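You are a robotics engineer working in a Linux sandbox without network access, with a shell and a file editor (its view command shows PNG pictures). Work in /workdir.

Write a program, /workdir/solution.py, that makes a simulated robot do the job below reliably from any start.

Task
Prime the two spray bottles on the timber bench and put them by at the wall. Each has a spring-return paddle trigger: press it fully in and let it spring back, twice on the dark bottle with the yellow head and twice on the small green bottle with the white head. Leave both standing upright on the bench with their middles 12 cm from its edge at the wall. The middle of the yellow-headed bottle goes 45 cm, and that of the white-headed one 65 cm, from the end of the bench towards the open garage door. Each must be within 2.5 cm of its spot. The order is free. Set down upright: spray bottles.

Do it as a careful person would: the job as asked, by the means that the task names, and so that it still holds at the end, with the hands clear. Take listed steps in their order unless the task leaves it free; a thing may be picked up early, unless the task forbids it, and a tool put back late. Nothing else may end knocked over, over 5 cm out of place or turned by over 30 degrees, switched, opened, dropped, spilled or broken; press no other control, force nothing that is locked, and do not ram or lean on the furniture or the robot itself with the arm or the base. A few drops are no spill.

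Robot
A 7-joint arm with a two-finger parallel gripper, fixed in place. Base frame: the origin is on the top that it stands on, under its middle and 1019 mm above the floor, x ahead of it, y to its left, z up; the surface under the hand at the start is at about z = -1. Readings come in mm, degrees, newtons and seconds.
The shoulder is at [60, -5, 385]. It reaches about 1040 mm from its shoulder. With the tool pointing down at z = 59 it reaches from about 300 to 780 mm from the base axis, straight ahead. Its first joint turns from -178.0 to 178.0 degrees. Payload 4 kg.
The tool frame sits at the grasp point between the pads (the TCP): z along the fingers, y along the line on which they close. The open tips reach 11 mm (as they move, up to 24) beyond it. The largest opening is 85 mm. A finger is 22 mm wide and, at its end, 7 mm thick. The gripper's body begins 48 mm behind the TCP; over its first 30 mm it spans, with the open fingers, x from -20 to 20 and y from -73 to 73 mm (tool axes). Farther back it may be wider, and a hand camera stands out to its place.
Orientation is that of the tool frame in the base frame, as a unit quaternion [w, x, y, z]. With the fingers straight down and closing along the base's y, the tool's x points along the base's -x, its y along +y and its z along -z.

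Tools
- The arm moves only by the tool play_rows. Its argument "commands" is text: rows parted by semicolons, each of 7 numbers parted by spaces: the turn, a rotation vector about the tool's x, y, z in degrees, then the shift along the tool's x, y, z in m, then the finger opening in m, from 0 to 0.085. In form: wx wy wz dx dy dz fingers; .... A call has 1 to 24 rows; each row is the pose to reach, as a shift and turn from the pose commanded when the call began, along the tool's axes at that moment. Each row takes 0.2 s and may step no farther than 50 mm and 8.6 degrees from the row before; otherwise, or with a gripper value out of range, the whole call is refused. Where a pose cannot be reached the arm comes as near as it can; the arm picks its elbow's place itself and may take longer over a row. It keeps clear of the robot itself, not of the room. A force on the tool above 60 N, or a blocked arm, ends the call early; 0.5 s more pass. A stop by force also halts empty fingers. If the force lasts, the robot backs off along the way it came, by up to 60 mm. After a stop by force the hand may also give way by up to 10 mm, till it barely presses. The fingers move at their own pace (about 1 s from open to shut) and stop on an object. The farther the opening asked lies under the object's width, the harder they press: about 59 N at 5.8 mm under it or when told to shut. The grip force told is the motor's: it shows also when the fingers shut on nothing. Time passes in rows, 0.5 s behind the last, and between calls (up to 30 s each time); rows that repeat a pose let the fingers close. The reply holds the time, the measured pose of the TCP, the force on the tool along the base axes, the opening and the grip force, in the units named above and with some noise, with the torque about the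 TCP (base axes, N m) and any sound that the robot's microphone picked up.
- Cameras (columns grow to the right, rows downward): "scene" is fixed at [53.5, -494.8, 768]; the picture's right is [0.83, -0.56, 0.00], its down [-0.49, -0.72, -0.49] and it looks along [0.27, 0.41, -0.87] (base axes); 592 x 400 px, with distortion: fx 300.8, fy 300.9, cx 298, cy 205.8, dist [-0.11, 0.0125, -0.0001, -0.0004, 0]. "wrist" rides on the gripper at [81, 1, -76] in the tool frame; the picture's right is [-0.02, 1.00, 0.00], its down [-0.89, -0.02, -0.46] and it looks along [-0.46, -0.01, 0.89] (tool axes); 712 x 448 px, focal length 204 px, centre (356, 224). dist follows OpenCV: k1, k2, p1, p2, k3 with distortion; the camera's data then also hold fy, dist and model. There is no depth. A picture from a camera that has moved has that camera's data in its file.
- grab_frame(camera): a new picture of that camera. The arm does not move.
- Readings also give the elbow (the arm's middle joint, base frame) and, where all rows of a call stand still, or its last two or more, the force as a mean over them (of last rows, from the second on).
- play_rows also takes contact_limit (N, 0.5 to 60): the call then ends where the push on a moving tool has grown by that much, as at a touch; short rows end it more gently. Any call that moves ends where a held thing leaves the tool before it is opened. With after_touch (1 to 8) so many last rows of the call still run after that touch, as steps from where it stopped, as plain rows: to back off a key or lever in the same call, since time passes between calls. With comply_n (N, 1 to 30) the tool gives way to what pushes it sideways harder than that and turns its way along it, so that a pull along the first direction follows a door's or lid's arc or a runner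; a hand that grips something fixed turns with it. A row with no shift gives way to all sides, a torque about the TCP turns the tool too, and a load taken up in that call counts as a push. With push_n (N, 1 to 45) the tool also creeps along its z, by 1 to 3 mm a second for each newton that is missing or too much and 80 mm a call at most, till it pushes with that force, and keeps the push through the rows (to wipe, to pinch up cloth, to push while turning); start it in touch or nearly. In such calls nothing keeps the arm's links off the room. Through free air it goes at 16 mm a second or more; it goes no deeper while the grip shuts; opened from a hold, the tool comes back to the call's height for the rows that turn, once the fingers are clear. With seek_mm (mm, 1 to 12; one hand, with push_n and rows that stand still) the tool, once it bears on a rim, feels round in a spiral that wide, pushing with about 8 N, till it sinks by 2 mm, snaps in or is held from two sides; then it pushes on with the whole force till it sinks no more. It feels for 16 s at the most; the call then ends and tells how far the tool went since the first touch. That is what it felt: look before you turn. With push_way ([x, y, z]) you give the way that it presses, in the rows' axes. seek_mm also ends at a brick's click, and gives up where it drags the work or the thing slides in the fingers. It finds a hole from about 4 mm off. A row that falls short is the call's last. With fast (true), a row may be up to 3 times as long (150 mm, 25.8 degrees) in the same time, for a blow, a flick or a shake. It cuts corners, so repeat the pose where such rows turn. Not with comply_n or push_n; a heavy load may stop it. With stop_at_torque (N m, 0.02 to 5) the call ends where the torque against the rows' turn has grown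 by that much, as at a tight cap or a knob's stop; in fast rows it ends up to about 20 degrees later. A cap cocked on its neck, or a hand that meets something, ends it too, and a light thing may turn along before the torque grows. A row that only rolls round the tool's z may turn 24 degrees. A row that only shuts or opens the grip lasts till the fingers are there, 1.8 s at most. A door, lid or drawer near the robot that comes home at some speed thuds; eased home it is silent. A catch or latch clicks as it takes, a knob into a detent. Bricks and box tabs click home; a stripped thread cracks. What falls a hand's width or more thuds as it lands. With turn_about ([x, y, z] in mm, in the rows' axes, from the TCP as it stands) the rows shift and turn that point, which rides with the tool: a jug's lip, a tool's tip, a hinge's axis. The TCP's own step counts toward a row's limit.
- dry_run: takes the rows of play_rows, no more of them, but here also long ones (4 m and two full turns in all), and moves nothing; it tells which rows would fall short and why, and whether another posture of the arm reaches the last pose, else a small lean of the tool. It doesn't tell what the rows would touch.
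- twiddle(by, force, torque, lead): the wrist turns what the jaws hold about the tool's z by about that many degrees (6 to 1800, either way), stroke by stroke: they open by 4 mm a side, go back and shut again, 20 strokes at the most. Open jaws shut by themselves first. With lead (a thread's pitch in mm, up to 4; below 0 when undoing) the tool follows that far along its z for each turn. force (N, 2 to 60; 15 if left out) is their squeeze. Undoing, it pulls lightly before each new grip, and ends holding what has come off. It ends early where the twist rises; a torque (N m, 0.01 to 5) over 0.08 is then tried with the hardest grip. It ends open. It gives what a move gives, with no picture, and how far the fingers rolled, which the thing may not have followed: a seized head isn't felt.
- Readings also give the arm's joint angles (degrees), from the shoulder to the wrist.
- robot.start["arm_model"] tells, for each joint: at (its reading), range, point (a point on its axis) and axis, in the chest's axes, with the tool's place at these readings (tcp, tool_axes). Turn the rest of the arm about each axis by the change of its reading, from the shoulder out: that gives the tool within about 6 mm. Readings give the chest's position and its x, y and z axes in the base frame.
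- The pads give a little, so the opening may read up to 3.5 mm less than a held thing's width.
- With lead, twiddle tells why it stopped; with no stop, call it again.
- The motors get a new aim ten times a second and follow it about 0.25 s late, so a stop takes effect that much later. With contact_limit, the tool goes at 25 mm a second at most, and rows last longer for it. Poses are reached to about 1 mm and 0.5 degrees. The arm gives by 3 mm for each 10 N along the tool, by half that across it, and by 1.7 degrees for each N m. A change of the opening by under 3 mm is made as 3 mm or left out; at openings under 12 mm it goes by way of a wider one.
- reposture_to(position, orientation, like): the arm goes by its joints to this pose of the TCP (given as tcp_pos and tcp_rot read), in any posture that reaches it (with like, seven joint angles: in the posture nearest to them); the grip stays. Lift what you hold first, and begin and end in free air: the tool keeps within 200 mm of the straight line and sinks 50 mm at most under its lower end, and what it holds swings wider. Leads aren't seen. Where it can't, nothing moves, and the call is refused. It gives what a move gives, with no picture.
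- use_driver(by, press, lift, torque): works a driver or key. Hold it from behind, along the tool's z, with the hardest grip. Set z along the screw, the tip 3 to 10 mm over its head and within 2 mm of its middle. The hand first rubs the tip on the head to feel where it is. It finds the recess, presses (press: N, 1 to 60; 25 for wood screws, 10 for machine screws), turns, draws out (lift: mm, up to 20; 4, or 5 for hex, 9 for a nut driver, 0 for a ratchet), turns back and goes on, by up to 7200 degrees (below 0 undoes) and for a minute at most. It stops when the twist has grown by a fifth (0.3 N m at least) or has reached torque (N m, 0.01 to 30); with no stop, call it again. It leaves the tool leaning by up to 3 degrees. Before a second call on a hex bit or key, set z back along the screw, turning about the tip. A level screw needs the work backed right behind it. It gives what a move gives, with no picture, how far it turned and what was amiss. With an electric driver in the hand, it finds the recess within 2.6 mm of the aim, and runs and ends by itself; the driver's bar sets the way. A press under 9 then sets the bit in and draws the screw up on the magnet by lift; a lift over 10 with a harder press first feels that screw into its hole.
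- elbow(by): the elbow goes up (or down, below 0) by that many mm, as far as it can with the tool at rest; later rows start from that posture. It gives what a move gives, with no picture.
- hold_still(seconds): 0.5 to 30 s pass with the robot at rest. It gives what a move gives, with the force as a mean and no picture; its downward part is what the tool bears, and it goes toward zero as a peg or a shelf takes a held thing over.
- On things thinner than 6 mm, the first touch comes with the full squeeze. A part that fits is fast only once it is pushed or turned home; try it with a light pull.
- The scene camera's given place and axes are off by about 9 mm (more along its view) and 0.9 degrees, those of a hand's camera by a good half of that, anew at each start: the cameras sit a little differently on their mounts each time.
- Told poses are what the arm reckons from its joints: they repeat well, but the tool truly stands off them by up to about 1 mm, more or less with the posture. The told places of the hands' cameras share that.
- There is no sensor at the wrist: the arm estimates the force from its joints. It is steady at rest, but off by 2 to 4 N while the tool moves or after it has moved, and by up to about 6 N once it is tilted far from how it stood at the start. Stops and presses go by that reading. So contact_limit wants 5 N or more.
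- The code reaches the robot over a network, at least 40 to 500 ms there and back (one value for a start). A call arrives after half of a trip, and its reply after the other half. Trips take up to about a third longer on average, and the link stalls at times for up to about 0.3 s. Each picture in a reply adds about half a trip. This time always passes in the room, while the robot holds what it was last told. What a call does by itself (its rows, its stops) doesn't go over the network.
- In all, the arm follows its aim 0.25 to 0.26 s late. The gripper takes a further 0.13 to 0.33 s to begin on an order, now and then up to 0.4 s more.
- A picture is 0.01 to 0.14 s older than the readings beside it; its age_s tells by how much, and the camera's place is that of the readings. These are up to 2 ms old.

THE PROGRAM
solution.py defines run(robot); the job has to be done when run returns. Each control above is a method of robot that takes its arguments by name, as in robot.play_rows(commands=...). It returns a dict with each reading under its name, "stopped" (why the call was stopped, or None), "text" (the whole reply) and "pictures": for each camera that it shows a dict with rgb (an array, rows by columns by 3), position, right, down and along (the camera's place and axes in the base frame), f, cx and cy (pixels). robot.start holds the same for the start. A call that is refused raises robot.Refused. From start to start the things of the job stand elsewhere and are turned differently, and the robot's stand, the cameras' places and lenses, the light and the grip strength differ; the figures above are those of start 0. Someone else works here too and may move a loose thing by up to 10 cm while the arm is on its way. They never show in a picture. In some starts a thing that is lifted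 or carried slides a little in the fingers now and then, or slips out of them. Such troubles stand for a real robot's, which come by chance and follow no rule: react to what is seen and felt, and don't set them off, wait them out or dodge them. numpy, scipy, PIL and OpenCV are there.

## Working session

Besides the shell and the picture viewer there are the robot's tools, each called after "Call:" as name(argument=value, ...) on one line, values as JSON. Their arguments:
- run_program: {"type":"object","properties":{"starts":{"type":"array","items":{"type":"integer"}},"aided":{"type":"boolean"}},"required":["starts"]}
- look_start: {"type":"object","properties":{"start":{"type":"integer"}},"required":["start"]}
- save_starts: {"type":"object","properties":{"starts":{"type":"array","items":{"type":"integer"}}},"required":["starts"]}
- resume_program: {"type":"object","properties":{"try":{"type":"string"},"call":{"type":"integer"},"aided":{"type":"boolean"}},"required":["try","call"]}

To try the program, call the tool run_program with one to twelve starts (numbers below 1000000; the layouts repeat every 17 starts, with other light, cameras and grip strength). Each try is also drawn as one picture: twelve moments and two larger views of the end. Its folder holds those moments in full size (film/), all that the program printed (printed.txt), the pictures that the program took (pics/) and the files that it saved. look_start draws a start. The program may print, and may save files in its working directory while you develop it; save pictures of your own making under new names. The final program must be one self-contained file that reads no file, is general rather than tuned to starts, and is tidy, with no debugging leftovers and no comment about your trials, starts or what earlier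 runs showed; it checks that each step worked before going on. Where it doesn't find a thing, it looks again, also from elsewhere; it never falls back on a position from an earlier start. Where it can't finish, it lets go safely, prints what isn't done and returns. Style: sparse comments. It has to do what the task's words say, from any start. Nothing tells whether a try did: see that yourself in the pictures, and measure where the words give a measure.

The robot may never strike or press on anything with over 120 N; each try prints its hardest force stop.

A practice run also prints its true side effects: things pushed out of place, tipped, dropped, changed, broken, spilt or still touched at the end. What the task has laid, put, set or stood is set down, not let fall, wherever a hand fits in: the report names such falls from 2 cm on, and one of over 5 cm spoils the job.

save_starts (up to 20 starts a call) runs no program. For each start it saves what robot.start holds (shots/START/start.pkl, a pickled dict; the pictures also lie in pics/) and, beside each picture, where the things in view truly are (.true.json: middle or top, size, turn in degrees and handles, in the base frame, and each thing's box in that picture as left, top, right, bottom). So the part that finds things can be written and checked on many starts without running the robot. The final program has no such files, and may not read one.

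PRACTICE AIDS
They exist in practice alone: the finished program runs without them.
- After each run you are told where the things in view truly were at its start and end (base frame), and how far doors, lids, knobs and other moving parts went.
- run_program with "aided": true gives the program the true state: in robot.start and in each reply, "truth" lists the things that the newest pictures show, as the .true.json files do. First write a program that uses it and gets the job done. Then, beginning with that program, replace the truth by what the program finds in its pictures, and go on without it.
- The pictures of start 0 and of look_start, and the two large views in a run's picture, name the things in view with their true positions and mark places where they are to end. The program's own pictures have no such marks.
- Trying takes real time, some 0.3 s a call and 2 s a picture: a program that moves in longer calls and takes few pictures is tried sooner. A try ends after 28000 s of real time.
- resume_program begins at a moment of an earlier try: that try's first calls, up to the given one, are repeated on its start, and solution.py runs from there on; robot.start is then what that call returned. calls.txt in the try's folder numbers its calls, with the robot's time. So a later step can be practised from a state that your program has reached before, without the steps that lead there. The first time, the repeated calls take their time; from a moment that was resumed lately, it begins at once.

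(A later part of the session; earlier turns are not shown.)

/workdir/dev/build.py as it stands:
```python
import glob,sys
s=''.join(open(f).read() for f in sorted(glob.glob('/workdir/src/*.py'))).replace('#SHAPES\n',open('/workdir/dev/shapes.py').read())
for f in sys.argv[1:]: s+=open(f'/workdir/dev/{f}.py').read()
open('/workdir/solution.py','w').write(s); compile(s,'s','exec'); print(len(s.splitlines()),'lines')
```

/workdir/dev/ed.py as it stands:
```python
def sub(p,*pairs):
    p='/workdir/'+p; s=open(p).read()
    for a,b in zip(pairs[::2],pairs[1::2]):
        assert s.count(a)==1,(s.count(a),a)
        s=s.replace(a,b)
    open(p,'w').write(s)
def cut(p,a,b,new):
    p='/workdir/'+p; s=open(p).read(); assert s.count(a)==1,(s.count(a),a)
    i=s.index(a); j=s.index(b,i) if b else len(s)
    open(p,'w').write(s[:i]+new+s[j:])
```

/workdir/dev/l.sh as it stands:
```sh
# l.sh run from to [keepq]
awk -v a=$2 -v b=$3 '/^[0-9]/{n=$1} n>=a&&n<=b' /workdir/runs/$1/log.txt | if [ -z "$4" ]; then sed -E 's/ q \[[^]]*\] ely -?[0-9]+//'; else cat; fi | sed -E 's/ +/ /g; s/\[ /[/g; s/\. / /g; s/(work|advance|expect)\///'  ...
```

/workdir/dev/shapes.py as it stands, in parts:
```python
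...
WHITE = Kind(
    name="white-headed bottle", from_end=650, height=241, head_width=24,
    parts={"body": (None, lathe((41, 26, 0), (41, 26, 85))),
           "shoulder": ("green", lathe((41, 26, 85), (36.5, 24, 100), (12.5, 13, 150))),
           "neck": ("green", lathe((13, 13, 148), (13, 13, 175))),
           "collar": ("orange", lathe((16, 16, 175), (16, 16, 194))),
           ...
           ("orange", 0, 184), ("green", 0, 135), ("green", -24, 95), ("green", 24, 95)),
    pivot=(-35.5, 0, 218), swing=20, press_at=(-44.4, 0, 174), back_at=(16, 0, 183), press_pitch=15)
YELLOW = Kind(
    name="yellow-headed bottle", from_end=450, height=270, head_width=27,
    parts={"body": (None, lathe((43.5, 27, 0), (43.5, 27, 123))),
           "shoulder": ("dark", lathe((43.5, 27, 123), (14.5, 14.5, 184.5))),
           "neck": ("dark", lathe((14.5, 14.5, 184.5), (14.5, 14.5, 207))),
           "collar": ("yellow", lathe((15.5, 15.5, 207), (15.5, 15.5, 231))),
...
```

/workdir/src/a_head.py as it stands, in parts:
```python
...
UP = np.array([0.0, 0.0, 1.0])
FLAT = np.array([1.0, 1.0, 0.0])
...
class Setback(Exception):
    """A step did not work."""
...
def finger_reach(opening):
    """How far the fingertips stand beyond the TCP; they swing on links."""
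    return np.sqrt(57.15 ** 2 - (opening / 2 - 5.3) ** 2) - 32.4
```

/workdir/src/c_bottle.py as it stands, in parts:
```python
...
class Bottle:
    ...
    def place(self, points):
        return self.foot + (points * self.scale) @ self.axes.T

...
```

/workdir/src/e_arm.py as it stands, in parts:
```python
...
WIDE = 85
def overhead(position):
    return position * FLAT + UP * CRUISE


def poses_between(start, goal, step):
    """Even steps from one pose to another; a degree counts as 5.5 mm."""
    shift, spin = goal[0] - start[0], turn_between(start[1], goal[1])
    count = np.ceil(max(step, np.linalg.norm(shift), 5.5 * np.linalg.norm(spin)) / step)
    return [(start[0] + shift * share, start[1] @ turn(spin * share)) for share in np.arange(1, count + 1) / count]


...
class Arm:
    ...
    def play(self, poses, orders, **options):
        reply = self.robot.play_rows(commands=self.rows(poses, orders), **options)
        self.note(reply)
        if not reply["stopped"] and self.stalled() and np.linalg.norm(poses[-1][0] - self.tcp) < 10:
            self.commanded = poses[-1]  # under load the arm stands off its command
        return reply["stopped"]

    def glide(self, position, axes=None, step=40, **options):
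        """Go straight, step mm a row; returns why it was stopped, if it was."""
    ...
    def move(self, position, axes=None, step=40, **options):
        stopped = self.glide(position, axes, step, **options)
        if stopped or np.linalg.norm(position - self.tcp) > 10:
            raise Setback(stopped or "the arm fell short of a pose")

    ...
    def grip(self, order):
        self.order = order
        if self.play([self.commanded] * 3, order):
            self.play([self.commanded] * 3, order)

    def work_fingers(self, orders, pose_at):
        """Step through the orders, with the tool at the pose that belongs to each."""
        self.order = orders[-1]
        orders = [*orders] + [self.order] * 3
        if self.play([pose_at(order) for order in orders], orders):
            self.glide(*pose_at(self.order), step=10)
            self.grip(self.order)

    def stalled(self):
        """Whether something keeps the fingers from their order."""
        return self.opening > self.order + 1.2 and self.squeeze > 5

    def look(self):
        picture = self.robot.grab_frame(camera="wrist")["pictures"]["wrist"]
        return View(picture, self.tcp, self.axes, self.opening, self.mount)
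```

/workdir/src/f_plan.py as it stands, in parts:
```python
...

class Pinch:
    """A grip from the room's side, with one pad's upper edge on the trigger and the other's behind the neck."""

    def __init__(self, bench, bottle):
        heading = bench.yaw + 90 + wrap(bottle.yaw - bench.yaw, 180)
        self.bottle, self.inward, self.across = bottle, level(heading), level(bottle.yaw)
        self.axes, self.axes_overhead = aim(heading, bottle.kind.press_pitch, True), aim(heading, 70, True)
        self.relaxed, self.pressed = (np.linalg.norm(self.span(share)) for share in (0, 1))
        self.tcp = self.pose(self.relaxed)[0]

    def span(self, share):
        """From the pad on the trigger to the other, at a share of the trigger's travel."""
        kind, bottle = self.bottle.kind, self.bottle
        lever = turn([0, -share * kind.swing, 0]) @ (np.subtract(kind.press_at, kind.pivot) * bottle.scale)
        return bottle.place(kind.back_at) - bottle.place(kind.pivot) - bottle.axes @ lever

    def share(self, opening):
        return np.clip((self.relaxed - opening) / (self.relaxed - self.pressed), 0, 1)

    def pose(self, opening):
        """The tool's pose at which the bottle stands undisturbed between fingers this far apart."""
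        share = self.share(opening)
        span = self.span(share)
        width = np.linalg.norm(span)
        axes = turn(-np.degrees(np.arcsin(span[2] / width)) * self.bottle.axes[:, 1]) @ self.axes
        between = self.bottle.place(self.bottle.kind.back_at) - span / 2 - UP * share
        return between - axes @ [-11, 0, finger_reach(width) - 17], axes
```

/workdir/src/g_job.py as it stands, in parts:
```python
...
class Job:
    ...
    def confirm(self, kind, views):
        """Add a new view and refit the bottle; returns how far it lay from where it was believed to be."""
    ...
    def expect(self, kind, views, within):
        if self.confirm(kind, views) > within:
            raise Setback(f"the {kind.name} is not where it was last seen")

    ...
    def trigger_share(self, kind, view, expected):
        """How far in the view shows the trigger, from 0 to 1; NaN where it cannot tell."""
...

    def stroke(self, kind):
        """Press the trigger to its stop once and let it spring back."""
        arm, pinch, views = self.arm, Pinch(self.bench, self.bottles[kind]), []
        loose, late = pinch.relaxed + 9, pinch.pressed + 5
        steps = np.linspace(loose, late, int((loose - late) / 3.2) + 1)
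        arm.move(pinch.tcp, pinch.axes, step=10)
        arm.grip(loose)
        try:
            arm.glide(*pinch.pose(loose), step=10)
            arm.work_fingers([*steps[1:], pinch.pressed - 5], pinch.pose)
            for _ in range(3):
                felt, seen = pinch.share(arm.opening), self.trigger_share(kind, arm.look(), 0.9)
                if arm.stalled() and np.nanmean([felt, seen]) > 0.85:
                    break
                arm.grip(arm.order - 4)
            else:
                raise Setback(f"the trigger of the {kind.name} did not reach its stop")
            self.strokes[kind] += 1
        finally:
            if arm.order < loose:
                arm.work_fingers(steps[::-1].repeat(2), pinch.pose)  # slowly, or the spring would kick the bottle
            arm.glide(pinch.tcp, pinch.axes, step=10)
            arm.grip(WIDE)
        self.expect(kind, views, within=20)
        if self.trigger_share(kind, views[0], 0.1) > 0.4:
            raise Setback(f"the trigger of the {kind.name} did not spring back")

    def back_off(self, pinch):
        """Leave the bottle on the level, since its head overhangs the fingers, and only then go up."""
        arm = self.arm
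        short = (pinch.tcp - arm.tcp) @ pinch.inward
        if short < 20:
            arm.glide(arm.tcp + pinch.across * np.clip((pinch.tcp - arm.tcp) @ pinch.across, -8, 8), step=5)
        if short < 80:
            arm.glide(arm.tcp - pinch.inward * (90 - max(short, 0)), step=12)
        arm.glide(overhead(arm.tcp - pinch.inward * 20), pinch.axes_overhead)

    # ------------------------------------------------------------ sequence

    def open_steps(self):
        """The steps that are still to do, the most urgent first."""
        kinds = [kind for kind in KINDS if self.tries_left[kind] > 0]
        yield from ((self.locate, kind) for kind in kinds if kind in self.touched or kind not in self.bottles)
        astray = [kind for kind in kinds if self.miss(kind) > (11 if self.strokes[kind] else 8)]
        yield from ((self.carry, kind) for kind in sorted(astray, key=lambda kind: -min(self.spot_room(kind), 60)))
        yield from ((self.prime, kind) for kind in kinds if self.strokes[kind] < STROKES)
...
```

View /workdir/dev/o.jpg

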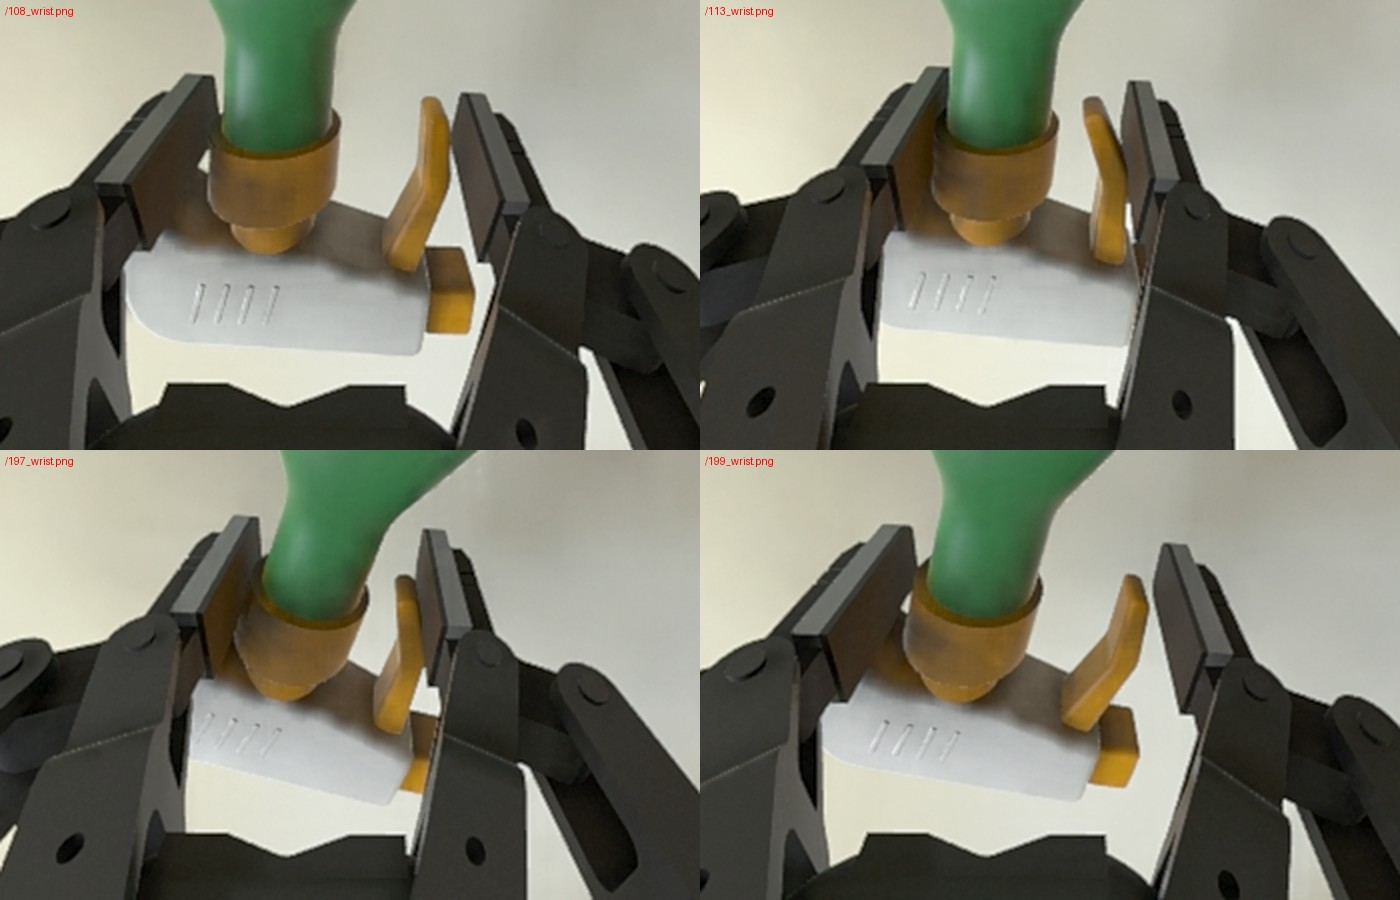

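```bash
cd /workdir && cat dev/ed.py; python3 - <<'E'
exec(open('dev/ed.py').read())
sub('dev/shapes.py','press_at=(-44.4, 0, 174), back_at=(16, 0, 183), press_pitch=15','press_at=(-44.7, 0, 177), back_at=(16, 0, 187), press_pitch=10')
sub('src/f_plan.py','''        return between - axes @ [-11, 0, finger_reach(width) - 17], axes
''','''        return tcp_for_edges(between, axes, width), axes

    def under_trigger(self, opening):
        """Where the fingers straddle the neck, low enough to pass under the trigger's tip."""
        return tcp_for_edges(self.bottle.place([0, 0, self.bottle.kind.press_at[2] - 18]), self.axes, opening)
''','''class Pinch:
''','''def tcp_for_edges(between, axes, opening):
    """The TCP at which a point lies between the middles of the pads' upper edges."""
    return between - axes @ [-11, 0, finger_reach(opening) - 17]


class Pinch:
''','''        self.tcp = self.pose(self.relaxed)[0]
''','''        self.tcp = self.pose(self.relaxed)[0] - UP * 2  # for the open fingers, well under the head
''')
sub('src/g_job.py','''                    break
                arm.grip(arm.order - 4)
''','''                    break
                if arm.squeeze < 2 and not seen > 0.5:
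                    self.unhook(pinch)
                    raise Setback(f"the trigger of the {kind.name} slid off the finger")
                arm.grip(arm.order - 4)
''','''            arm.glide(pinch.tcp, pinch.axes, step=10)
            arm.grip(WIDE)
''','''            if arm.order < WIDE:
                arm.glide(pinch.tcp, pinch.axes, step=10)
                arm.grip(WIDE)
''','''    def back_off(self, pinch):
''','''    def unhook(self, pinch):
        """Free a finger that has got behind the trigger: sink first, then open slowly."""
        arm, low = self.arm, pinch.under_trigger(56)
        poses = poses_between(arm.commanded, (low, pinch.axes), 8)
        arm.play(poses, np.linspace(arm.opening, 56, len(poses)))
        arm.work_fingers(np.linspace(56, WIDE, 10).repeat(2), lambda _: (low, pinch.axes))
        self.confirm(pinch.bottle.kind, [])

    def back_off(self, pinch):
''')
E
cat > dev/x4.py <<'E'
# provoke a slid-off trigger on the first stroke of each bottle
_stroke = Job.stroke; _pose = Pinch.pose; _DZ = [0]; _seen = []
def _p(s, o):
    p, a = _pose(s, o); return p + UP * _DZ[0], a
Pinch.pose = _p
def _s(s, kind):
    _DZ[0] = {WHITE: -7.5, YELLOW: -9.5}[kind] if _seen.count(kind) < 1 else 0; _seen.append(kind)
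    try: _stroke(s, kind)
    finally: _DZ[0] = 0
Job.stroke = _s
E
python3 dev/build.py wrap x4
```

```text
def sub(p,*pairs):
    p='/workdir/'+p; s=open(p).read()
    for a,b in zip(pairs[::2],pairs[1::2]):
        assert s.count(a)==1,(s.count(a),a)
        s=s.replace(a,b)
    open(p,'w').write(s)
def cut(p,a,b,new):
    p='/workdir/'+p; s=open(p).read(); assert s.count(a)==1,(s.count(a),a)
    i=s.index(a); j=s.index(b,i) if b else len(s)
    open(p,'w').write(s[:i]+new+s[j:])
1191 lines
```

Call:
run_program(starts=[203,115,110,134], aided=true)

```text
start 203: the program ran to its end; ended at 327 s after 201 calls; force stops 0; side effects: weed spray tipped; weed spray was dropped, not set down; weed spray trigger was not taken as far as it goes; weed spray bottle was let fall 13 cm into its place; picture: runs/030_start203/film.png
truly, at the start (base frame, mm): spray trigger middle [741.0, 125.0, 213.0], turned to -0.0 degrees (shut 0.0, open 24.0); small spray bottle trigger middle [488.0, -19.0, 179.0], turned to -0.0 degrees (shut 0.0, open 20.0); weed spray bottle middle [771.0, 116.0, 132.0], turned -16.0 degrees; timber bench top top [407.0, 48.0, -3.0], turned 5.0 degrees; small spray bottle middle [519.0, -17.0, 111.0], turned 5.0 degrees; sander switch middle [696.0, -116.0, 117.0], slid to 0.0 (shut 0.0, open 12.0); orbital sander middle [753.0, -70.0, 75.0], turned -3.0 degrees; sander pad middle [705.0, -67.0, 4.0], turned to 0.0 degrees (shut 0.0, open 360.0)
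truly, at the end (base frame, mm): spray trigger middle [646.0, 215.0, 19.0], turned to -0.0 degrees (shut 0.0, open 24.0); small spray bottle trigger middle [399.0, 199.0, 179.0], turned to -0.0 degrees (shut 0.0, open 20.0); weed spray bottle middle [597.0, 144.0, 23.0], turned -56.0 degrees; timber bench top top [407.0, 48.0, -3.0], turned 5.0 degrees; small spray bottle middle [429.0, 206.0, 111.0], turned 13.0 degrees
truly, parts that move: spray trigger turns from 0 (shut) to 24 (open) degrees: -0 at the start, -0 to 24 on the way, -0 at the end; small spray bottle trigger turns from 0 (shut) to 20 (open) degrees: -0 at the start, -0 to 20 on the way, -0 at the end; sander switch slides from 0 (shut) to 12 (open) mm: 0 at the start, 0 to 0 on the way, 0 at the end; sander pad turns from 0 (shut) to 360 (open) degrees: 0 at the start, 0 to 0 on the way, 0 at the end
Setback: the trigger of the white-headed bottle slid off the finger.
Setback: the yellow-headed bottle is not where it was last seen.
Setback: the yellow-headed bottle was not found standing on the bench.
Setback: the yellow-headed bottle was not found standing on the bench.
Done: the white-headed bottle had 2 of 2 strokes and stands 10 mm from its spot.
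Not done: the yellow-headed bottle was not found standing; 1 strokes given.
calls 199 pics 73 cpu 29

start 115: the program ran to its end; ended at 384 s after 224 calls; force stops 0; side effects: plant mister tipped; plant mister was dropped, not set down; plant mister trigger was not taken as far as it goes; small spray bottle was let fall 15 cm into its place; picture: runs/030_start115/film.png
truly, at the start (base frame, mm): spray trigger middle [743.0, 285.0, 217.0], turned to -0.0 degrees (shut 0.0, open 24.0); small spray bottle trigger middle [365.0, 149.0, 181.0], turned to -0.0 degrees (shut 0.0, open 20.0); weed spray bottle middle [774.0, 284.0, 133.0], turned -3.0 degrees; timber bench top top [375.0, 60.0, -7.0], turned 0.0 degrees; small spray bottle middle [396.0, 149.0, 111.0], turned 0.0 degrees; sander switch middle [649.0, -128.0, 113.0], slid to 0.0 (shut 0.0, open 12.0); orbital sander middle [710.0, -87.0, 71.0], turned -8.0 degrees; sander pad middle [662.0, -80.0, 0.0], turned to 0.0 degrees (shut 0.0, open 360.0)
truly, at the end (base frame, mm): spray trigger middle [590.0, 222.0, 217.0], turned to -0.0 degrees (shut 0.0, open 24.0); small spray bottle trigger middle [267.0, 263.0, 9.0], turned to -0.0 degrees (shut 0.0, open 20.0); weed spray bottle middle [622.0, 217.0, 133.0], turned -9.0 degrees; timber bench top top [375.0, 60.0, -7.0], turned 0.0 degrees; small spray bottle middle [307.0, 197.0, 16.0], turned 7.0 degrees; sander switch middle [649.0, -128.0, 113.0], slid to 0.0 (shut 0.0, open 12.0); orbital sander middle [710.0, -87.0, 71.0], turned -8.0 degrees
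truly, parts that move: spray trigger turns from 0 (shut) to 24 (open) degrees: -0 at the start, -0 to 24 on the way, -0 at the end; small spray bottle trigger turns from 0 (shut) to 20 (open) degrees: -0 at the start, -0 to 20 on the way, -0 at the end; sander switch slides from 0 (shut) to 12 (open) mm: 0 at the start, 0 to 0 on the way, 0 at the end; sander pad turns from 0 (shut) to 360 (open) degrees: 0 at the start, 0 to 0 on the way, 0 at the end
Setback: the white-headed bottle is not where it was last seen.
Setback: the white-headed bottle was not found standing on the bench.
Setback: the white-headed bottle was not found standing on the bench.
Setback: the trigger of the yellow-headed bottle did not reach its stop.
Not done: the white-headed bottle was not found standing; 1 strokes given.
Done: the yellow-headed bottle had 2 of 2 strokes and stands 3 mm from its spot.
calls 221 pics 82 cpu 39

start 110: the program ran to its end; ended at 277 s after 184 calls; force stops 0; side effects: none; picture: runs/030_start110/film.png
truly, at the start (base frame, mm): spray trigger middle [802.0, 88.0, 212.0], turned to -0.0 degrees (shut 0.0, open 24.0); small spray bottle trigger middle [531.0, -7.0, 170.0], turned to -0.0 degrees (shut 0.0, open 20.0); weed spray bottle middle [831.0, 70.0, 132.0], turned -32.0 degrees; timber bench top top [415.0, 41.0, -3.0], turned 0.0 degrees; small spray bottle middle [562.0, -7.0, 105.0], turned 0.0 degrees; sander switch middle [688.0, -149.0, 117.0], slid to 0.0 (shut 0.0, open 12.0)
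truly, at the end (base frame, mm): spray trigger middle [628.0, 221.0, 212.0], turned to -0.0 degrees (shut 0.0, open 24.0); small spray bottle trigger middle [429.0, 202.0, 170.0], turned to -0.0 degrees (shut 0.0, open 20.0); weed spray bottle middle [659.0, 208.0, 132.0], turned -23.0 degrees; timber bench top top [415.0, 41.0, -3.0], turned 0.0 degrees; small spray bottle middle [460.0, 202.0, 105.0], turned -1.0 degrees
truly, parts that move: spray trigger turns from 0 (shut) to 24 (open) degrees: -0 at the start, -0 to 24 on the way, -0 at the end; small spray bottle trigger turns from 0 (shut) to 20 (open) degrees: -0 at the start, -0 to 20 on the way, -0 at the end; sander switch slides from 0 (shut) to 12 (open) mm: 0 at the start, 0 to 0 on the way, 0 at the end; sander pad turns from 0 (shut) to 360 (open) degrees: 0 at the start, 0 to 0 on the way, 0 at the end
Setback: the trigger of the white-headed bottle slid off the finger.
Setback: the trigger of the yellow-headed bottle did not reach its stop.
Done: the white-headed bottle had 2 of 2 strokes and stands 3 mm from its spot.
Done: the yellow-headed bottle had 2 of 2 strokes and stands 7 mm from its spot.
calls 182 pics 57 cpu 13

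start 134: the program ran to its end; ended at 293 s after 171 calls; force stops 0; side effects: none; picture: runs/030_start134/film.png
truly, at the start (base frame, mm): spray trigger middle [762.0, 275.0, 203.0], turned to -0.0 degrees (shut 0.0, open 24.0); small spray bottle trigger middle [204.0, 180.0, 180.0], turned to -0.0 degrees (shut 0.0, open 20.0); weed spray bottle middle [792.0, 262.0, 125.0], turned -25.0 degrees; timber bench top top [358.0, 60.0, -4.0], turned 0.0 degrees; small spray bottle middle [236.0, 180.0, 111.0], turned 0.0 degrees; sander switch middle [633.0, -127.0, 116.0], slid to 0.0 (shut 0.0, open 12.0); orbital sander middle [694.0, -86.0, 74.0], turned -8.0 degrees; sander pad middle [646.0, -79.0, 2.0], turned to 0.0 degrees (shut 0.0, open 360.0)
truly, at the end (base frame, mm): spray trigger middle [570.0, 224.0, 203.0], turned to -0.0 degrees (shut 0.0, open 24.0); small spray bottle trigger middle [370.0, 218.0, 180.0], turned to -0.0 degrees (shut 0.0, open 20.0); weed spray bottle middle [602.0, 219.0, 125.0], turned -10.0 degrees; timber bench top top [358.0, 60.0, -4.0], turned 0.0 degrees; small spray bottle middle [402.0, 218.0, 111.0], turned 1.0 degrees
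truly, parts that move: spray trigger turns from 0 (shut) to 24 (open) degrees: -0 at the start, -0 to 24 on the way, -0 at the end; small spray bottle trigger turns from 0 (shut) to 20 (open) degrees: -0 at the start, -0 to 20 on the way, -0 at the end; sander switch slides from 0 (shut) to 12 (open) mm: 0 at the start, 0 to 0 on the way, 0 at the end; sander pad turns from 0 (shut) to 360 (open) degrees: 0 at the start, 0 to 0 on the way, 0 at the end
Setback: the yellow-headed bottle is not where it was last seen.
Done: the white-headed bottle had 2 of 2 strokes and stands 1 mm from its spot.
Done: the yellow-headed bottle had 2 of 2 strokes and stands 2 mm from its spot.
calls 168 pics 57 cpu 11
```

```bash
cd /workdir && show() { n=$(grep -B30 -m$3 "## Setback: $2" runs/$1/log.txt | grep -E '^[0-9]' | tail -1 | cut -d' ' -f1); echo "== $1 $n"; sh dev/l.sh $1 $((n-$4)) $n | sed -E 's/F \[[^]]*\]//; s/err .*//; s/ d \[[^]]*\]//' | awk '/ fit /{c++; if(c>2) next} !/ fit /{c=0} {print}' | cut -c1-190; }; show 030_start203 "the yellow-headed bottle is not" 1 11; show 030_start115 "the white-headed bottle is not" 1 13; show 030_start134 "the yellow-headed bottle is not" 1 11; show 030_start110 "the trigger of the yellow" 1 14
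```

```text
== 030_start203 143
132 202s stroke [628 222 179]  op 85.0/85.2 0N s[429 206 111] y13 t0 z-3 g-0 w[638 225 132] y-7 t0 z-3 g-0 
133 204s prime/stroke [628 222 179]  op 69.7/70.5 2N s[429 206 111] y13 t0 z-3 g-0 w[635 227 132] y-7 t0 z-3 g0 
134 206s prime/stroke [629 221 181]  op 69.7/70.5 0N s[429 206 111] y13 t0 z-3 g-0 w[635 227 132] y-7 t0 z-3 g-0 
135 209s prime/stroke [639 218 182]  op 37.6/42.3 32N s[429 206 111] y13 t0 z-3 g-0 w[636 228 133] y-9 t1 z-3 g24 
 fit w [640 224.1 -4.3 -9.2 -0.7 1.3] 0.941 1.005 g26.6 sup 1.00 
 fit w [640.1 224.1 -4.3 -9.2 -0.7 1.3] 0.941 1.005 g26.7 sup 0.99 
137 214s prime/stroke [630 222 180]  op 69.7/69.6 0N s[429 206 111] y13 t0 z-3 g-0 w[624 228 133] y-9 t1 z-3 g-0 
138 215s prime/stroke [628 222 178]  op 69.7/69.6 0N s[429 206 111] y13 t0 z-3 g-0 w[623 228 133] y-8 t2 z-3 g-0 
139 217s prime/stroke [629 222 178]  op 85.0/85.2 0N s[429 206 111] y13 t0 z-3 g-0 w[613 225 134] y-9 t3 z-3 g-0 
 fit w [652.2 226.8 -4.6 -3.7 0 0 ] 0.941 1.005 g0.0 sup 0.24 
141 218s prime/back_off [629 222 178]  op 85.0/85.2 0N s[429 206 111] y13 t0 z-3 g-0 w[613 225 134] y-9 t3 z-3 g-0 
142 220s prime/back_off [616 132 178]  op 85.0/85.2 0N s[429 206 111] y13 t0 z-3 g-0 w[595 161 134] y5 t18 z-8 g-0 
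143 223s prime/back_off [614 113 399]  op 85.0/85.2 0N s[429 206 111] y13 t0 z-3 g-0 w[597 144 23] y-56 t90 z-8 g-0 
## Setback: the yellow-headed bottle is not where it was last seen.
== 030_start115 89
76 127s prime [415 218 158]  op 85.0/85.2 0N s[420 221 111] y-1 t0 z-7 g-0 w[619 220 133] y-3 t0 z-7 g-0 
 fit s [428.4 221.2 -6.3 -0.3 0 0 ] 1.038 0.973 g0.0 sup 0.88 0.94 1.00 1.00 
78 128s stroke [415 218 151]  op 85.0/85.2 0N s[420 221 111] y-1 t0 z-7 g-0 w[619 220 133] y-3 t0 z-7 g-0 
79 130s prime/stroke [415 218 151]  op 72.8/73.2 0N s[420 221 111] y-1 t0 z-7 g-0 w[619 220 133] y-3 t0 z-7 g-0 
80 132s prime/stroke [415 218 153]  op 72.8/73.2 0N s[420 221 111] y-1 t0 z-7 g-0 w[619 220 133] y-3 t0 z-7 g-0 
81 136s prime/stroke [423 216 152]  op 44.9/46.4 19N s[418 222 111] y0 t1 z-7 g20 w[619 220 133] y-3 t0 z-7 g-0 
 fit s [426.5 222.8 -7 -0.1 0 -0.1] 1.038 0.973 g18.8 sup 1.00 
 fit s [426.5 222.7 -7 -0.1 -0 -0.1] 1.038 0.973 g18.8 sup 1.00 
83 140s prime/stroke [416 219 152]  op 72.8/72.8 0N s[404 218 112] y2 t4 z-9 g-0 w[619 220 133] y-3 t0 z-7 g-0 
84 142s prime/stroke [415 219 150]  op 72.8/72.8 0N s[396 216 113] y1 t4 z-8 g-0 w[619 220 133] y-3 t0 z-7 g-0 
85 143s prime/stroke [415 219 152]  op 85.0/84.8 0N s[389 213 114] y1 t5 z-8 g-0 w[619 220 133] y-3 t0 z-7 g-0 
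 fit s [430.1 223.6 -6.4 3.9 0 0 ] 1.038 0.973 g0.0 sup 0.32 
87 145s prime/back_off [415 219 152]  op 85.0/84.8 0N s[389 213 114] y1 t5 z-8 g-0 w[619 220 133] y-3 t0 z-7 g-0 
88 147s prime/back_off [414 128 151]  op 85.0/84.8 0N s[380 140 115] y16 t18 z-12 g-0 w[619 220 133] y-3 t0 z-7 g-0 
89 150s prime/back_off [416 108 400]  op 85.0/84.8 0N s[307 197 16] y7 t95 z-22 g-0 w[619 220 133] y-3 t0 z-7 g-0 
## Setback: the white-headed bottle is not where it was last seen.
== 030_start134 121
110 191s stroke [597 214 170]  op 85.0/85.1 0N s[402 218 111] y1 t0 z-4 g-0 w[605 220 125] y-12 t0 z-4 g-0 
111 192s prime/stroke [597 215 171]  op 70.6/70.8 2N s[402 218 111] y1 t0 z-4 g-0 w[602 222 126] y-11 t1 z-5 g3 
112 194s prime/stroke [596 214 171]  op 70.6/70.3 1N s[402 218 111] y1 t0 z-4 g-0 w[604 222 125] y-11 t0 z-4 g1 
113 197s prime/stroke [604 211 172]  op 39.1/45.9 79N s[402 218 111] y1 t0 z-4 g-0 w[603 225 126] y-9 t0 z-5 g24 
 fit w [609.5 218.7 -5 -12.8 -0.7 0.3] 0.956 0.967 g24.2 sup 1.00 
 fit w [613.2 216.9 -4.9 -13 0 0 ] 0.956 0.967 g12.0 sup nan 
115 202s prime/stroke [596 216 173]  op 70.6/71.1 0N s[402 218 111] y1 t0 z-4 g-0 w[591 226 125] y-10 t0 z-4 g-0 
116 203s prime/stroke [596 215 170]  op 70.6/71.1 0N s[402 218 111] y1 t0 z-4 g-0 w[591 226 125] y-10 t0 z-4 g-0 
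117 205s prime/stroke [596 215 170]  op 85.0/85.1 0N s[402 218 111] y1 t0 z-4 g-0 w[585 226 125] y-9 t0 z-4 g-0 
 fit w [624.2 234.8 -4.9 -16.7 0 0 ] 0.956 0.967 g0.0 sup 0.18 
119 207s prime/back_off [596 215 170]  op 85.0/85.1 0N s[402 218 111] y1 t0 z-4 g-0 w[585 226 125] y-9 t0 z-4 g-0 
120 210s prime/back_off [576 128 170]  op 85.0/85.1 0N s[402 218 111] y1 t0 z-4 g-0 w[584 226 125] y-9 t0 z-4 g-0 
121 212s prime/back_off [571 107 401]  op 85.0/85.1 0N s[402 218 111] y1 t0 z-4 g-0 w[584 226 125] y-9 t0 z-4 g-0 
## Setback: the yellow-headed bottle is not where it was last seen.
== 030_start110 145
131 198s prime/stroke [656 196 178]  op 73.1/72.8 10N s[460 202 105] y-1 t0 z-3 g-0 w[661 201 132] y-13 t0 z-3 g2 
132 199s prime/stroke [655 197 177]  op 73.1/71.2 0N s[460 202 105] y-1 t0 z-3 g-0 w[660 201 132] y-14 t0 z-3 g-0 STOP stopped in row 2: the held thing left the tool; the commanded pose is n
133 203s prime/stroke [664 193 180]  op 41.0/44.4 31N s[460 202 105] y-1 t0 z-3 g-0 w[661 203 132] y-20 t0 z-3 g-0 
 fit w [671.2 197.2 -5.6 -14.4 -1.2 -0.8] 0.995 1.005 g9.5 sup 1.00 
 fit w [671 197.3 -5.6 -14.8 -1.2 -0.7] 0.995 1.005 g8.4 sup 1.00 
135 205s prime/stroke [664 193 181]  op 37.0/43.5 80N s[460 202 105] y-1 t0 z-3 g-0 w[661 204 132] y-19 t0 z-3 g-0 
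 fit w [671.3 197.2 -5.6 -14.3 -1.2 -0.9] 0.995 1.005 g10.0 sup 1.00 
 fit w [671.2 197.3 -5.6 -14.7 -1.1 -0.8] 0.995 1.005 g8.1 sup 1.00 
137 206s prime/stroke [664 193 181]  op 33.0/43.5 80N s[460 202 105] y-1 t0 z-3 g-0 w[661 204 132] y-19 t0 z-3 g-0 
 fit w [671.3 197.3 -5.6 -14.2 -1.1 -0.9] 0.995 1.005 g9.9 sup 1.00 
 fit w [671.2 197.4 -5.6 -14.7 -1.1 -0.8] 0.995 1.005 g8.0 sup 1.00 
139 208s prime/stroke [664 193 181]  op 29.0/43.5 80N s[460 202 105] y-1 t0 z-3 g-0 w[661 204 132] y-19 t0 z-3 g-0 
140 212s prime/stroke [655 197 179]  op 73.1/72.8 0N s[460 202 105] y-1 t0 z-3 g-0 w[661 204 132] y-20 t0 z-3 g-0 
141 213s prime/stroke [655 197 177]  op 73.1/72.8 0N s[460 202 105] y-1 t0 z-3 g-0 w[661 204 132] y-20 t0 z-3 g-0 
142 215s prime/stroke [655 198 177]  op 85.0/84.8 0N s[460 202 105] y-1 t0 z-3 g-0 w[661 204 132] y-20 t0 z-3 g-0 
143 216s prime/back_off [655 198 177]  op 85.0/84.8 0N s[460 202 105] y-1 t0 z-3 g-0 w[661 204 132] y-20 t0 z-3 g-0 
144 218s prime/back_off [634 110 178]  op 85.0/84.8 0N s[460 202 105] y-1 t0 z-3 g-0 w[661 204 132] y-20 t0 z-3 g-0 
145 220s prime/back_off [629 89 399]  op 85.0/84.8 0N s[460 202 105] y-1 t0 z-3 g-0 w[661 204 132] y-20 t0 z-3 g-0 
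## Setback: the trigger of the yellow-headed bottle did not reach its stop.
```

```bash
cd /workdir && python3 - <<'E'
exec(open('dev/ed.py').read())
cut('src/f_plan.py','    def under_trigger(self, opening):',None,'''    def under_trigger(self, opening):
        """The pose at which the fingers stand below the trigger's tip, just clear of the shoulder."""
        between = self.bottle.place([30, 0, self.bottle.kind.press_at[2] - 18]) - self.across * opening / 2
        return tcp_for_edges(between, self.axes, opening), self.axes


''')
cut('src/g_job.py','    def stroke(self, kind):','    # ------------------------------------------------------------ sequence','''    def stroke(self, kind):
        """Press the trigger to its stop once and let it spring back."""
        arm, pinch, views = self.arm, Pinch(self.bench, self.bottles[kind]), []
        loose, late = pinch.relaxed + 9, pinch.pressed + 5
        steps = np.linspace(loose, late, int((loose - late) / 3.2) + 1)
        arm.move(pinch.tcp, pinch.axes, step=10)
        arm.grip(loose)
        try:
            arm.glide(*pinch.pose(loose), step=10)
            arm.work_fingers([*steps[1:], pinch.pressed - 5], pinch.pose)
            home = self.press_home(kind, pinch)
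            self.strokes[kind] += home
            arm.work_fingers(steps[::-1].repeat(2), pinch.pose)  # slowly, or the spring would kick the bottle
            arm.glide(pinch.tcp, pinch.axes, step=10)
            arm.grip(WIDE)
            self.expect(kind, views, within=13)
            if not home:
                raise Setback(f"the trigger of the {kind.name} did not reach its stop")
            if self.trigger_share(kind, views[0], 0.1) > 0.4:
                raise Setback(f"the trigger of the {kind.name} did not spring back")
        except (Setback, arm.robot.Refused):
            self.unhook(kind, pinch)
            raise

    def press_home(self, kind, pinch):
        """Squeeze harder until the fingers and the picture tell that the trigger is at its stop."""
        arm = self.arm
        for _ in range(3):
            felt, seen = pinch.share(arm.opening), self.trigger_share(kind, arm.look(), 0.9)
            if arm.stalled() and np.nanmean([felt, seen]) > 0.85:
                return True
            if arm.squeeze < 2 and not seen > 0.5:
                raise Setback(f"the trigger of the {kind.name} slid off the finger")
            arm.grip(arm.order - 4)
        return False

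    def unhook(self, kind, pinch):
        """Free a finger that may have got behind the trigger: sink first, then open slowly."""
        arm, opening = self.arm, max(self.arm.order, 58)
        poses = poses_between(arm.commanded, pinch.under_trigger(opening), 8)
        arm.play(poses, np.linspace(arm.order, opening, len(poses)))
        arm.work_fingers(np.linspace(opening, WIDE, 9).repeat(2), pinch.under_trigger)
        self.confirm(kind, [])

    def back_off(self, pinch):
        """Leave the bottle under its head, which overhangs the fingers, and only then go up."""
        arm = self.arm
        short = (pinch.tcp - arm.tcp) @ pinch.inward
        if short < 20:
            arm.glide(arm.tcp + pinch.across * np.clip((pinch.tcp - arm.tcp) @ pinch.across, -8, 8), step=5)
        if short < 80:
            arm.glide(arm.tcp * FLAT + UP * pinch.tcp[2] - pinch.inward * (90 - max(short, 0)), step=12)
        arm.glide(overhead(arm.tcp - pinch.inward * 20), pinch.axes_overhead)

''')
E
tail -c 300 src/f_plan.py; head -c 120 src/g_job.py; python3 dev/build.py wrap x4
```

```text
r(self, opening):
        """The pose at which the fingers stand below the trigger's tip, just clear of the shoulder."""
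        between = self.bottle.place([30, 0, self.bottle.kind.press_at[2] - 18]) - self.across * opening / 2
        return tcp_for_edges(between, self.axes, opening), self.axes


# ---------------------------------------------------------------- job

STROKES = 2
HUB = np.array([520.0, 0.0, CRUISE])1197 lines
```

Call:
run_program(starts=[203,115,110,134], aided=true)

```text
start 203: the program ran to its end; ended at 338 s after 223 calls; force stops 0; side effects: none; picture: runs/031_start203/film.png
truly, at the start (base frame, mm): spray trigger middle [741.0, 125.0, 213.0], turned to -0.0 degrees (shut 0.0, open 24.0); small spray bottle trigger middle [488.0, -19.0, 179.0], turned to -0.0 degrees (shut 0.0, open 20.0); weed spray bottle middle [771.0, 116.0, 132.0], turned -16.0 degrees; timber bench top top [407.0, 48.0, -3.0], turned 5.0 degrees; small spray bottle middle [519.0, -17.0, 111.0], turned 5.0 degrees; sander switch middle [696.0, -116.0, 117.0], slid to 0.0 (shut 0.0, open 12.0); orbital sander middle [753.0, -70.0, 75.0], turned -3.0 degrees; sander pad middle [705.0, -67.0, 4.0], turned to 0.0 degrees (shut 0.0, open 360.0)
truly, at the end (base frame, mm): spray trigger middle [607.0, 234.0, 213.0], turned to -0.0 degrees (shut 0.0, open 24.0); small spray bottle trigger middle [406.0, 205.0, 179.0], turned to -0.0 degrees (shut 0.0, open 20.0); weed spray bottle middle [639.0, 229.0, 132.0], turned -9.0 degrees; timber bench top top [407.0, 48.0, -3.0], turned 5.0 degrees; small spray bottle middle [437.0, 211.0, 111.0], turned 10.0 degrees
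truly, parts that move: spray trigger turns from 0 (shut) to 24 (open) degrees: -0 at the start, -0 to 24 on the way, -0 at the end; small spray bottle trigger turns from 0 (shut) to 20 (open) degrees: -0 at the start, -0 to 20 on the way, -0 at the end; sander switch slides from 0 (shut) to 12 (open) mm: 0 at the start, 0 to 0 on the way, 0 at the end; sander pad turns from 0 (shut) to 360 (open) degrees: 0 at the start, 0 to 0 on the way, 0 at the end
Setback: the trigger of the white-headed bottle slid off the finger.
Setback: the yellow-headed bottle is not where it was last seen.
Done: the white-headed bottle had 2 of 2 strokes and stands 1 mm from its spot.
Done: the yellow-headed bottle had 2 of 2 strokes and stands 2 mm from its spot.
calls 219 pics 75 cpu 16

start 115: the program ran to its end; ended at 336 s after 212 calls; force stops 0; side effects: none; picture: runs/031_start115/film.png
truly, at the start (base frame, mm): spray trigger middle [743.0, 285.0, 217.0], turned to -0.0 degrees (shut 0.0, open 24.0); small spray bottle trigger middle [365.0, 149.0, 181.0], turned to -0.0 degrees (shut 0.0, open 20.0); weed spray bottle middle [774.0, 284.0, 133.0], turned -3.0 degrees; timber bench top top [375.0, 60.0, -7.0], turned 0.0 degrees; small spray bottle middle [396.0, 149.0, 111.0], turned 0.0 degrees; sander switch middle [649.0, -128.0, 113.0], slid to 0.0 (shut 0.0, open 12.0); orbital sander middle [710.0, -87.0, 71.0], turned -8.0 degrees; sander pad middle [662.0, -80.0, 0.0], turned to 0.0 degrees (shut 0.0, open 360.0)
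truly, at the end (base frame, mm): spray trigger middle [591.0, 226.0, 217.0], turned to -0.0 degrees (shut 0.0, open 24.0); small spray bottle trigger middle [377.0, 213.0, 181.0], turned to -0.0 degrees (shut 0.0, open 20.0); weed spray bottle middle [622.0, 221.0, 133.0], turned -10.0 degrees; timber bench top top [375.0, 60.0, -7.0], turned 0.0 degrees; small spray bottle middle [408.0, 215.0, 111.0], turned 5.0 degrees
truly, parts that move: spray trigger turns from 0 (shut) to 24 (open) degrees: -0 at the start, -0 to 24 on the way, -0 at the end; small spray bottle trigger turns from 0 (shut) to 20 (open) degrees: -0 at the start, -0 to 20 on the way, -0 at the end; sander switch slides from 0 (shut) to 12 (open) mm: 0 at the start, 0 to 0 on the way, 0 at the end; sander pad turns from 0 (shut) to 360 (open) degrees: 0 at the start, 0 to 0 on the way, 0 at the end
Setback: the trigger of the white-headed bottle slid off the finger.
Setback: the yellow-headed bottle is not where it was last seen.
Done: the white-headed bottle had 2 of 2 strokes and stands 9 mm from its spot.
Done: the yellow-headed bottle had 2 of 2 strokes and stands 5 mm from its spot.
calls 209 pics 69 cpu 14

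start 110: the program ran to its end; ended at 287 s after 190 calls; force stops 0; side effects: none; picture: runs/031_start110/film.png
truly, at the start (base frame, mm): spray trigger middle [802.0, 88.0, 212.0], turned to -0.0 degrees (shut 0.0, open 24.0); small spray bottle trigger middle [531.0, -7.0, 170.0], turned to -0.0 degrees (shut 0.0, open 20.0); weed spray bottle middle [831.0, 70.0, 132.0], turned -32.0 degrees; timber bench top top [415.0, 41.0, -3.0], turned 0.0 degrees; small spray bottle middle [562.0, -7.0, 105.0], turned 0.0 degrees; sander switch middle [688.0, -149.0, 117.0], slid to 0.0 (shut 0.0, open 12.0)
truly, at the end (base frame, mm): spray trigger middle [628.0, 224.0, 212.0], turned to -0.0 degrees (shut 0.0, open 24.0); small spray bottle trigger middle [425.0, 200.0, 170.0], turned to -0.0 degrees (shut 0.0, open 20.0); weed spray bottle middle [659.0, 209.0, 132.0], turned -25.0 degrees; timber bench top top [415.0, 41.0, -3.0], turned 0.0 degrees; small spray bottle middle [456.0, 200.0, 105.0], turned 0.0 degrees
truly, parts that move: spray trigger turns from 0 (shut) to 24 (open) degrees: -0 at the start, -0 to 24 on the way, -0 at the end; small spray bottle trigger turns from 0 (shut) to 20 (open) degrees: -0 at the start, -0 to 20 on the way, -0 at the end; sander switch slides from 0 (shut) to 12 (open) mm: 0 at the start, 0 to 0 on the way, 0 at the end; sander pad turns from 0 (shut) to 360 (open) degrees: 0 at the start, 0 to 0 on the way, 0 at the end
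Setback: the trigger of the white-headed bottle slid off the finger.
Setback: the trigger of the yellow-headed bottle did not reach its stop.
Done: the white-headed bottle had 2 of 2 strokes and stands 7 mm from its spot.
Done: the yellow-headed bottle had 2 of 2 strokes and stands 8 mm from its spot.
calls 188 pics 60 cpu 14

start 134: the program ran to its end; ended at 322 s after 189 calls; force stops 0; side effects: none; picture: runs/031_start134/film.png
truly, at the start (base frame, mm): spray trigger middle [762.0, 275.0, 203.0], turned to -0.0 degrees (shut 0.0, open 24.0); small spray bottle trigger middle [204.0, 180.0, 180.0], turned to -0.0 degrees (shut 0.0, open 20.0); weed spray bottle middle [792.0, 262.0, 125.0], turned -25.0 degrees; timber bench top top [358.0, 60.0, -4.0], turned 0.0 degrees; small spray bottle middle [236.0, 180.0, 111.0], turned 0.0 degrees; sander switch middle [633.0, -127.0, 116.0], slid to 0.0 (shut 0.0, open 12.0); orbital sander middle [694.0, -86.0, 74.0], turned -8.0 degrees; sander pad middle [646.0, -79.0, 2.0], turned to 0.0 degrees (shut 0.0, open 360.0)
truly, at the end (base frame, mm): spray trigger middle [572.0, 218.0, 203.0], turned to -0.0 degrees (shut 0.0, open 24.0); small spray bottle trigger middle [371.0, 217.0, 180.0], turned to -0.0 degrees (shut 0.0, open 20.0); weed spray bottle middle [605.0, 218.0, 125.0], turned 0.0 degrees; timber bench top top [358.0, 60.0, -4.0], turned 0.0 degrees; small spray bottle middle [403.0, 217.0, 111.0], turned 0.0 degrees
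truly, parts that move: spray trigger turns from 0 (shut) to 24 (open) degrees: -0 at the start, -0 to 24 on the way, -0 at the end; small spray bottle trigger turns from 0 (shut) to 20 (open) degrees: -0 at the start, -0 to 20 on the way, -0 at the end; sander switch slides from 0 (shut) to 12 (open) mm: 0 at the start, 0 to 0 on the way, 0 at the end; sander pad turns from 0 (shut) to 360 (open) degrees: 0 at the start, 0 to 0 on the way, 0 at the end
Setback: the yellow-headed bottle slipped.
Setback: the yellow-headed bottle is not where it was last seen.
Done: the white-headed bottle had 2 of 2 strokes and stands 2 mm from its spot.
Done: the yellow-headed bottle had 2 of 2 strokes and stands 4 mm from its spot.
calls 185 pics 61 cpu 12
```

```bash
cd /workdir && python3 dev/st3.py w 021 022 023 025 031; python3 dev/st3.py s 031
```

```text
021_start109  | g24.0 tilt0 dyaw+0 20N lever 45.3 dz+0 | g24.0 tilt1 dyaw+0 20N lever 44.4 dz+0 [103.0, 56.0, 270.0]
021_start111  | g24.0 tilt0 dyaw+0 53N lever 43.9 dz+0 | g24.0 tilt0 dyaw+0 57N lever 44.0 dz+0 [102.0, 55.0, 269.0]
021_start112  | g24.0 tilt0 dyaw-1 44N lever 42.4 dz+1 | g24.0 tilt0 dyaw+0 44N lever 42.4 dz+1 [101.0, 55.0, 262.0]
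021_start113  | g24.0 tilt4 dyaw+0 19N lever 49.7 dz+3 | g24.0 tilt0 dyaw+0 19N lever 42.7 dz+0 [98.0, 53.0, 261.0]
021_start114  | g24.0 tilt1 dyaw-1 36N lever 45.8 dz+1 | g24.0 tilt2 dyaw-1 36N lever 46.1 dz+1 [101.0, 55.0, 273.0]
021_start115  | g24.0 tilt0 dyaw-2 20N lever 46.6 dz+0 | g24.0 tilt0 dyaw-1 20N lever 44.7 dz+0 [96.0, 52.0, 279.0]
021_start116  | g24.0 tilt0 dyaw+1 29N lever 44.9 dz+0 | g24.0 tilt1 dyaw+0 29N lever 46.2 dz+0 [103.0, 56.0, 268.0]
021_start117  | g24.0 tilt0 dyaw+0 50N lever 45.0 dz+1 | g24.0 tilt0 dyaw+0 44N lever 43.6 dz+0 [99.0, 54.0, 260.0]
022_start115  | g24.0 tilt1 dyaw-2 17N lever 48.7 dz+1 | g24.0 tilt0 dyaw-1 23N lever 44.8 dz+0 [96.0, 52.0, 279.0]
022_start118  | g24.0 tilt1 dyaw+0 47N lever 42.3 dz+0 | g24.0 tilt0 dyaw+0 58N lever 43.4 dz+0 [96.0, 52.0, 269.0]
022_start119  | g23.9 tilt0 dyaw+1 34N lever 46.2 dz+0 | g23.8 tilt0 dyaw+0 26N lever 45.4 dz+0 [99.0, 54.0, 266.0]
022_start120  | g24.0 tilt1 dyaw+0 25N lever 44.0 dz+0 | g24.0 tilt1 dyaw+0 25N lever 44.0 dz+0 [96.0, 52.0, 261.0]
022_start123  | g24.0 tilt1 dyaw+0 32N lever 42.9 dz+0 | g24.0 tilt0 dyaw+0 43N lever 43.0 dz+0 [98.0, 53.0, 263.0]
022_start129  | g24.0 tilt2 dyaw-1 50N lever 45.5 dz+1 | g24.0 tilt1 dyaw+0 44N lever 45.6 dz+1 [101.0, 55.0, 262.0]
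023_start115  | g24.0 tilt0 dyaw-1 23N lever 44.7 dz+0 | g24.0 tilt0 dyaw-2 15N lever 46.2 dz+0 [96.0, 52.0, 279.0]
023_start122  | g24.0 tilt0 dyaw+0 44N lever 44.9 dz+0 | g24.0 tilt0 dyaw-1 51N lever 45.9 dz+0 [100.0, 54.0, 279.0]
023_start132  | g24.0 tilt0 dyaw-1 44N lever 44.1 dz+0 | g24.0 tilt1 dyaw+0 44N lever 44.9 dz+0 [96.0, 52.0, 279.0]
023_start133  | g24.0 tilt1 dyaw+0 31N lever 42.9 dz+0 | g24.0 tilt1 dyaw+0 30N lever 43.3 dz+0 [103.0, 56.0, 268.0]
023_start134  | g24.0 tilt1 dyaw+1 62N lever 42.7 dz+1 | g24.0 tilt0 dyaw-1 62N lever 42.9 dz+1 [99.0, 54.0, 260.0]
023_start149  | g24.0 tilt0 dyaw+0 42N lever 44.4 dz+0 | g24.0 tilt0 dyaw+0 45N lever 43.8 dz+0 [96.0, 52.0, 279.0]
025_start203  | g24.0 tilt0 dyaw-2 30N lever 46.2 dz+0 | g24.0 tilt0 dyaw-2 29N lever 46.2 dz+0 [96.0, 52.0, 269.0]
031_start110  [102.0, 55.0, 269.0]
031_start115  [96.0, 52.0, 279.0]
031_start134  [99.0, 54.0, 260.0]
031_start203  [96.0, 52.0, 269.0]
031_start110  [100.0, 53.0, 216.0]
031_start115  [102.0, 54.0, 235.0]
031_start134  [103.0, 54.0, 231.0]
031_start203  [101.0, 53.0, 227.0]
```

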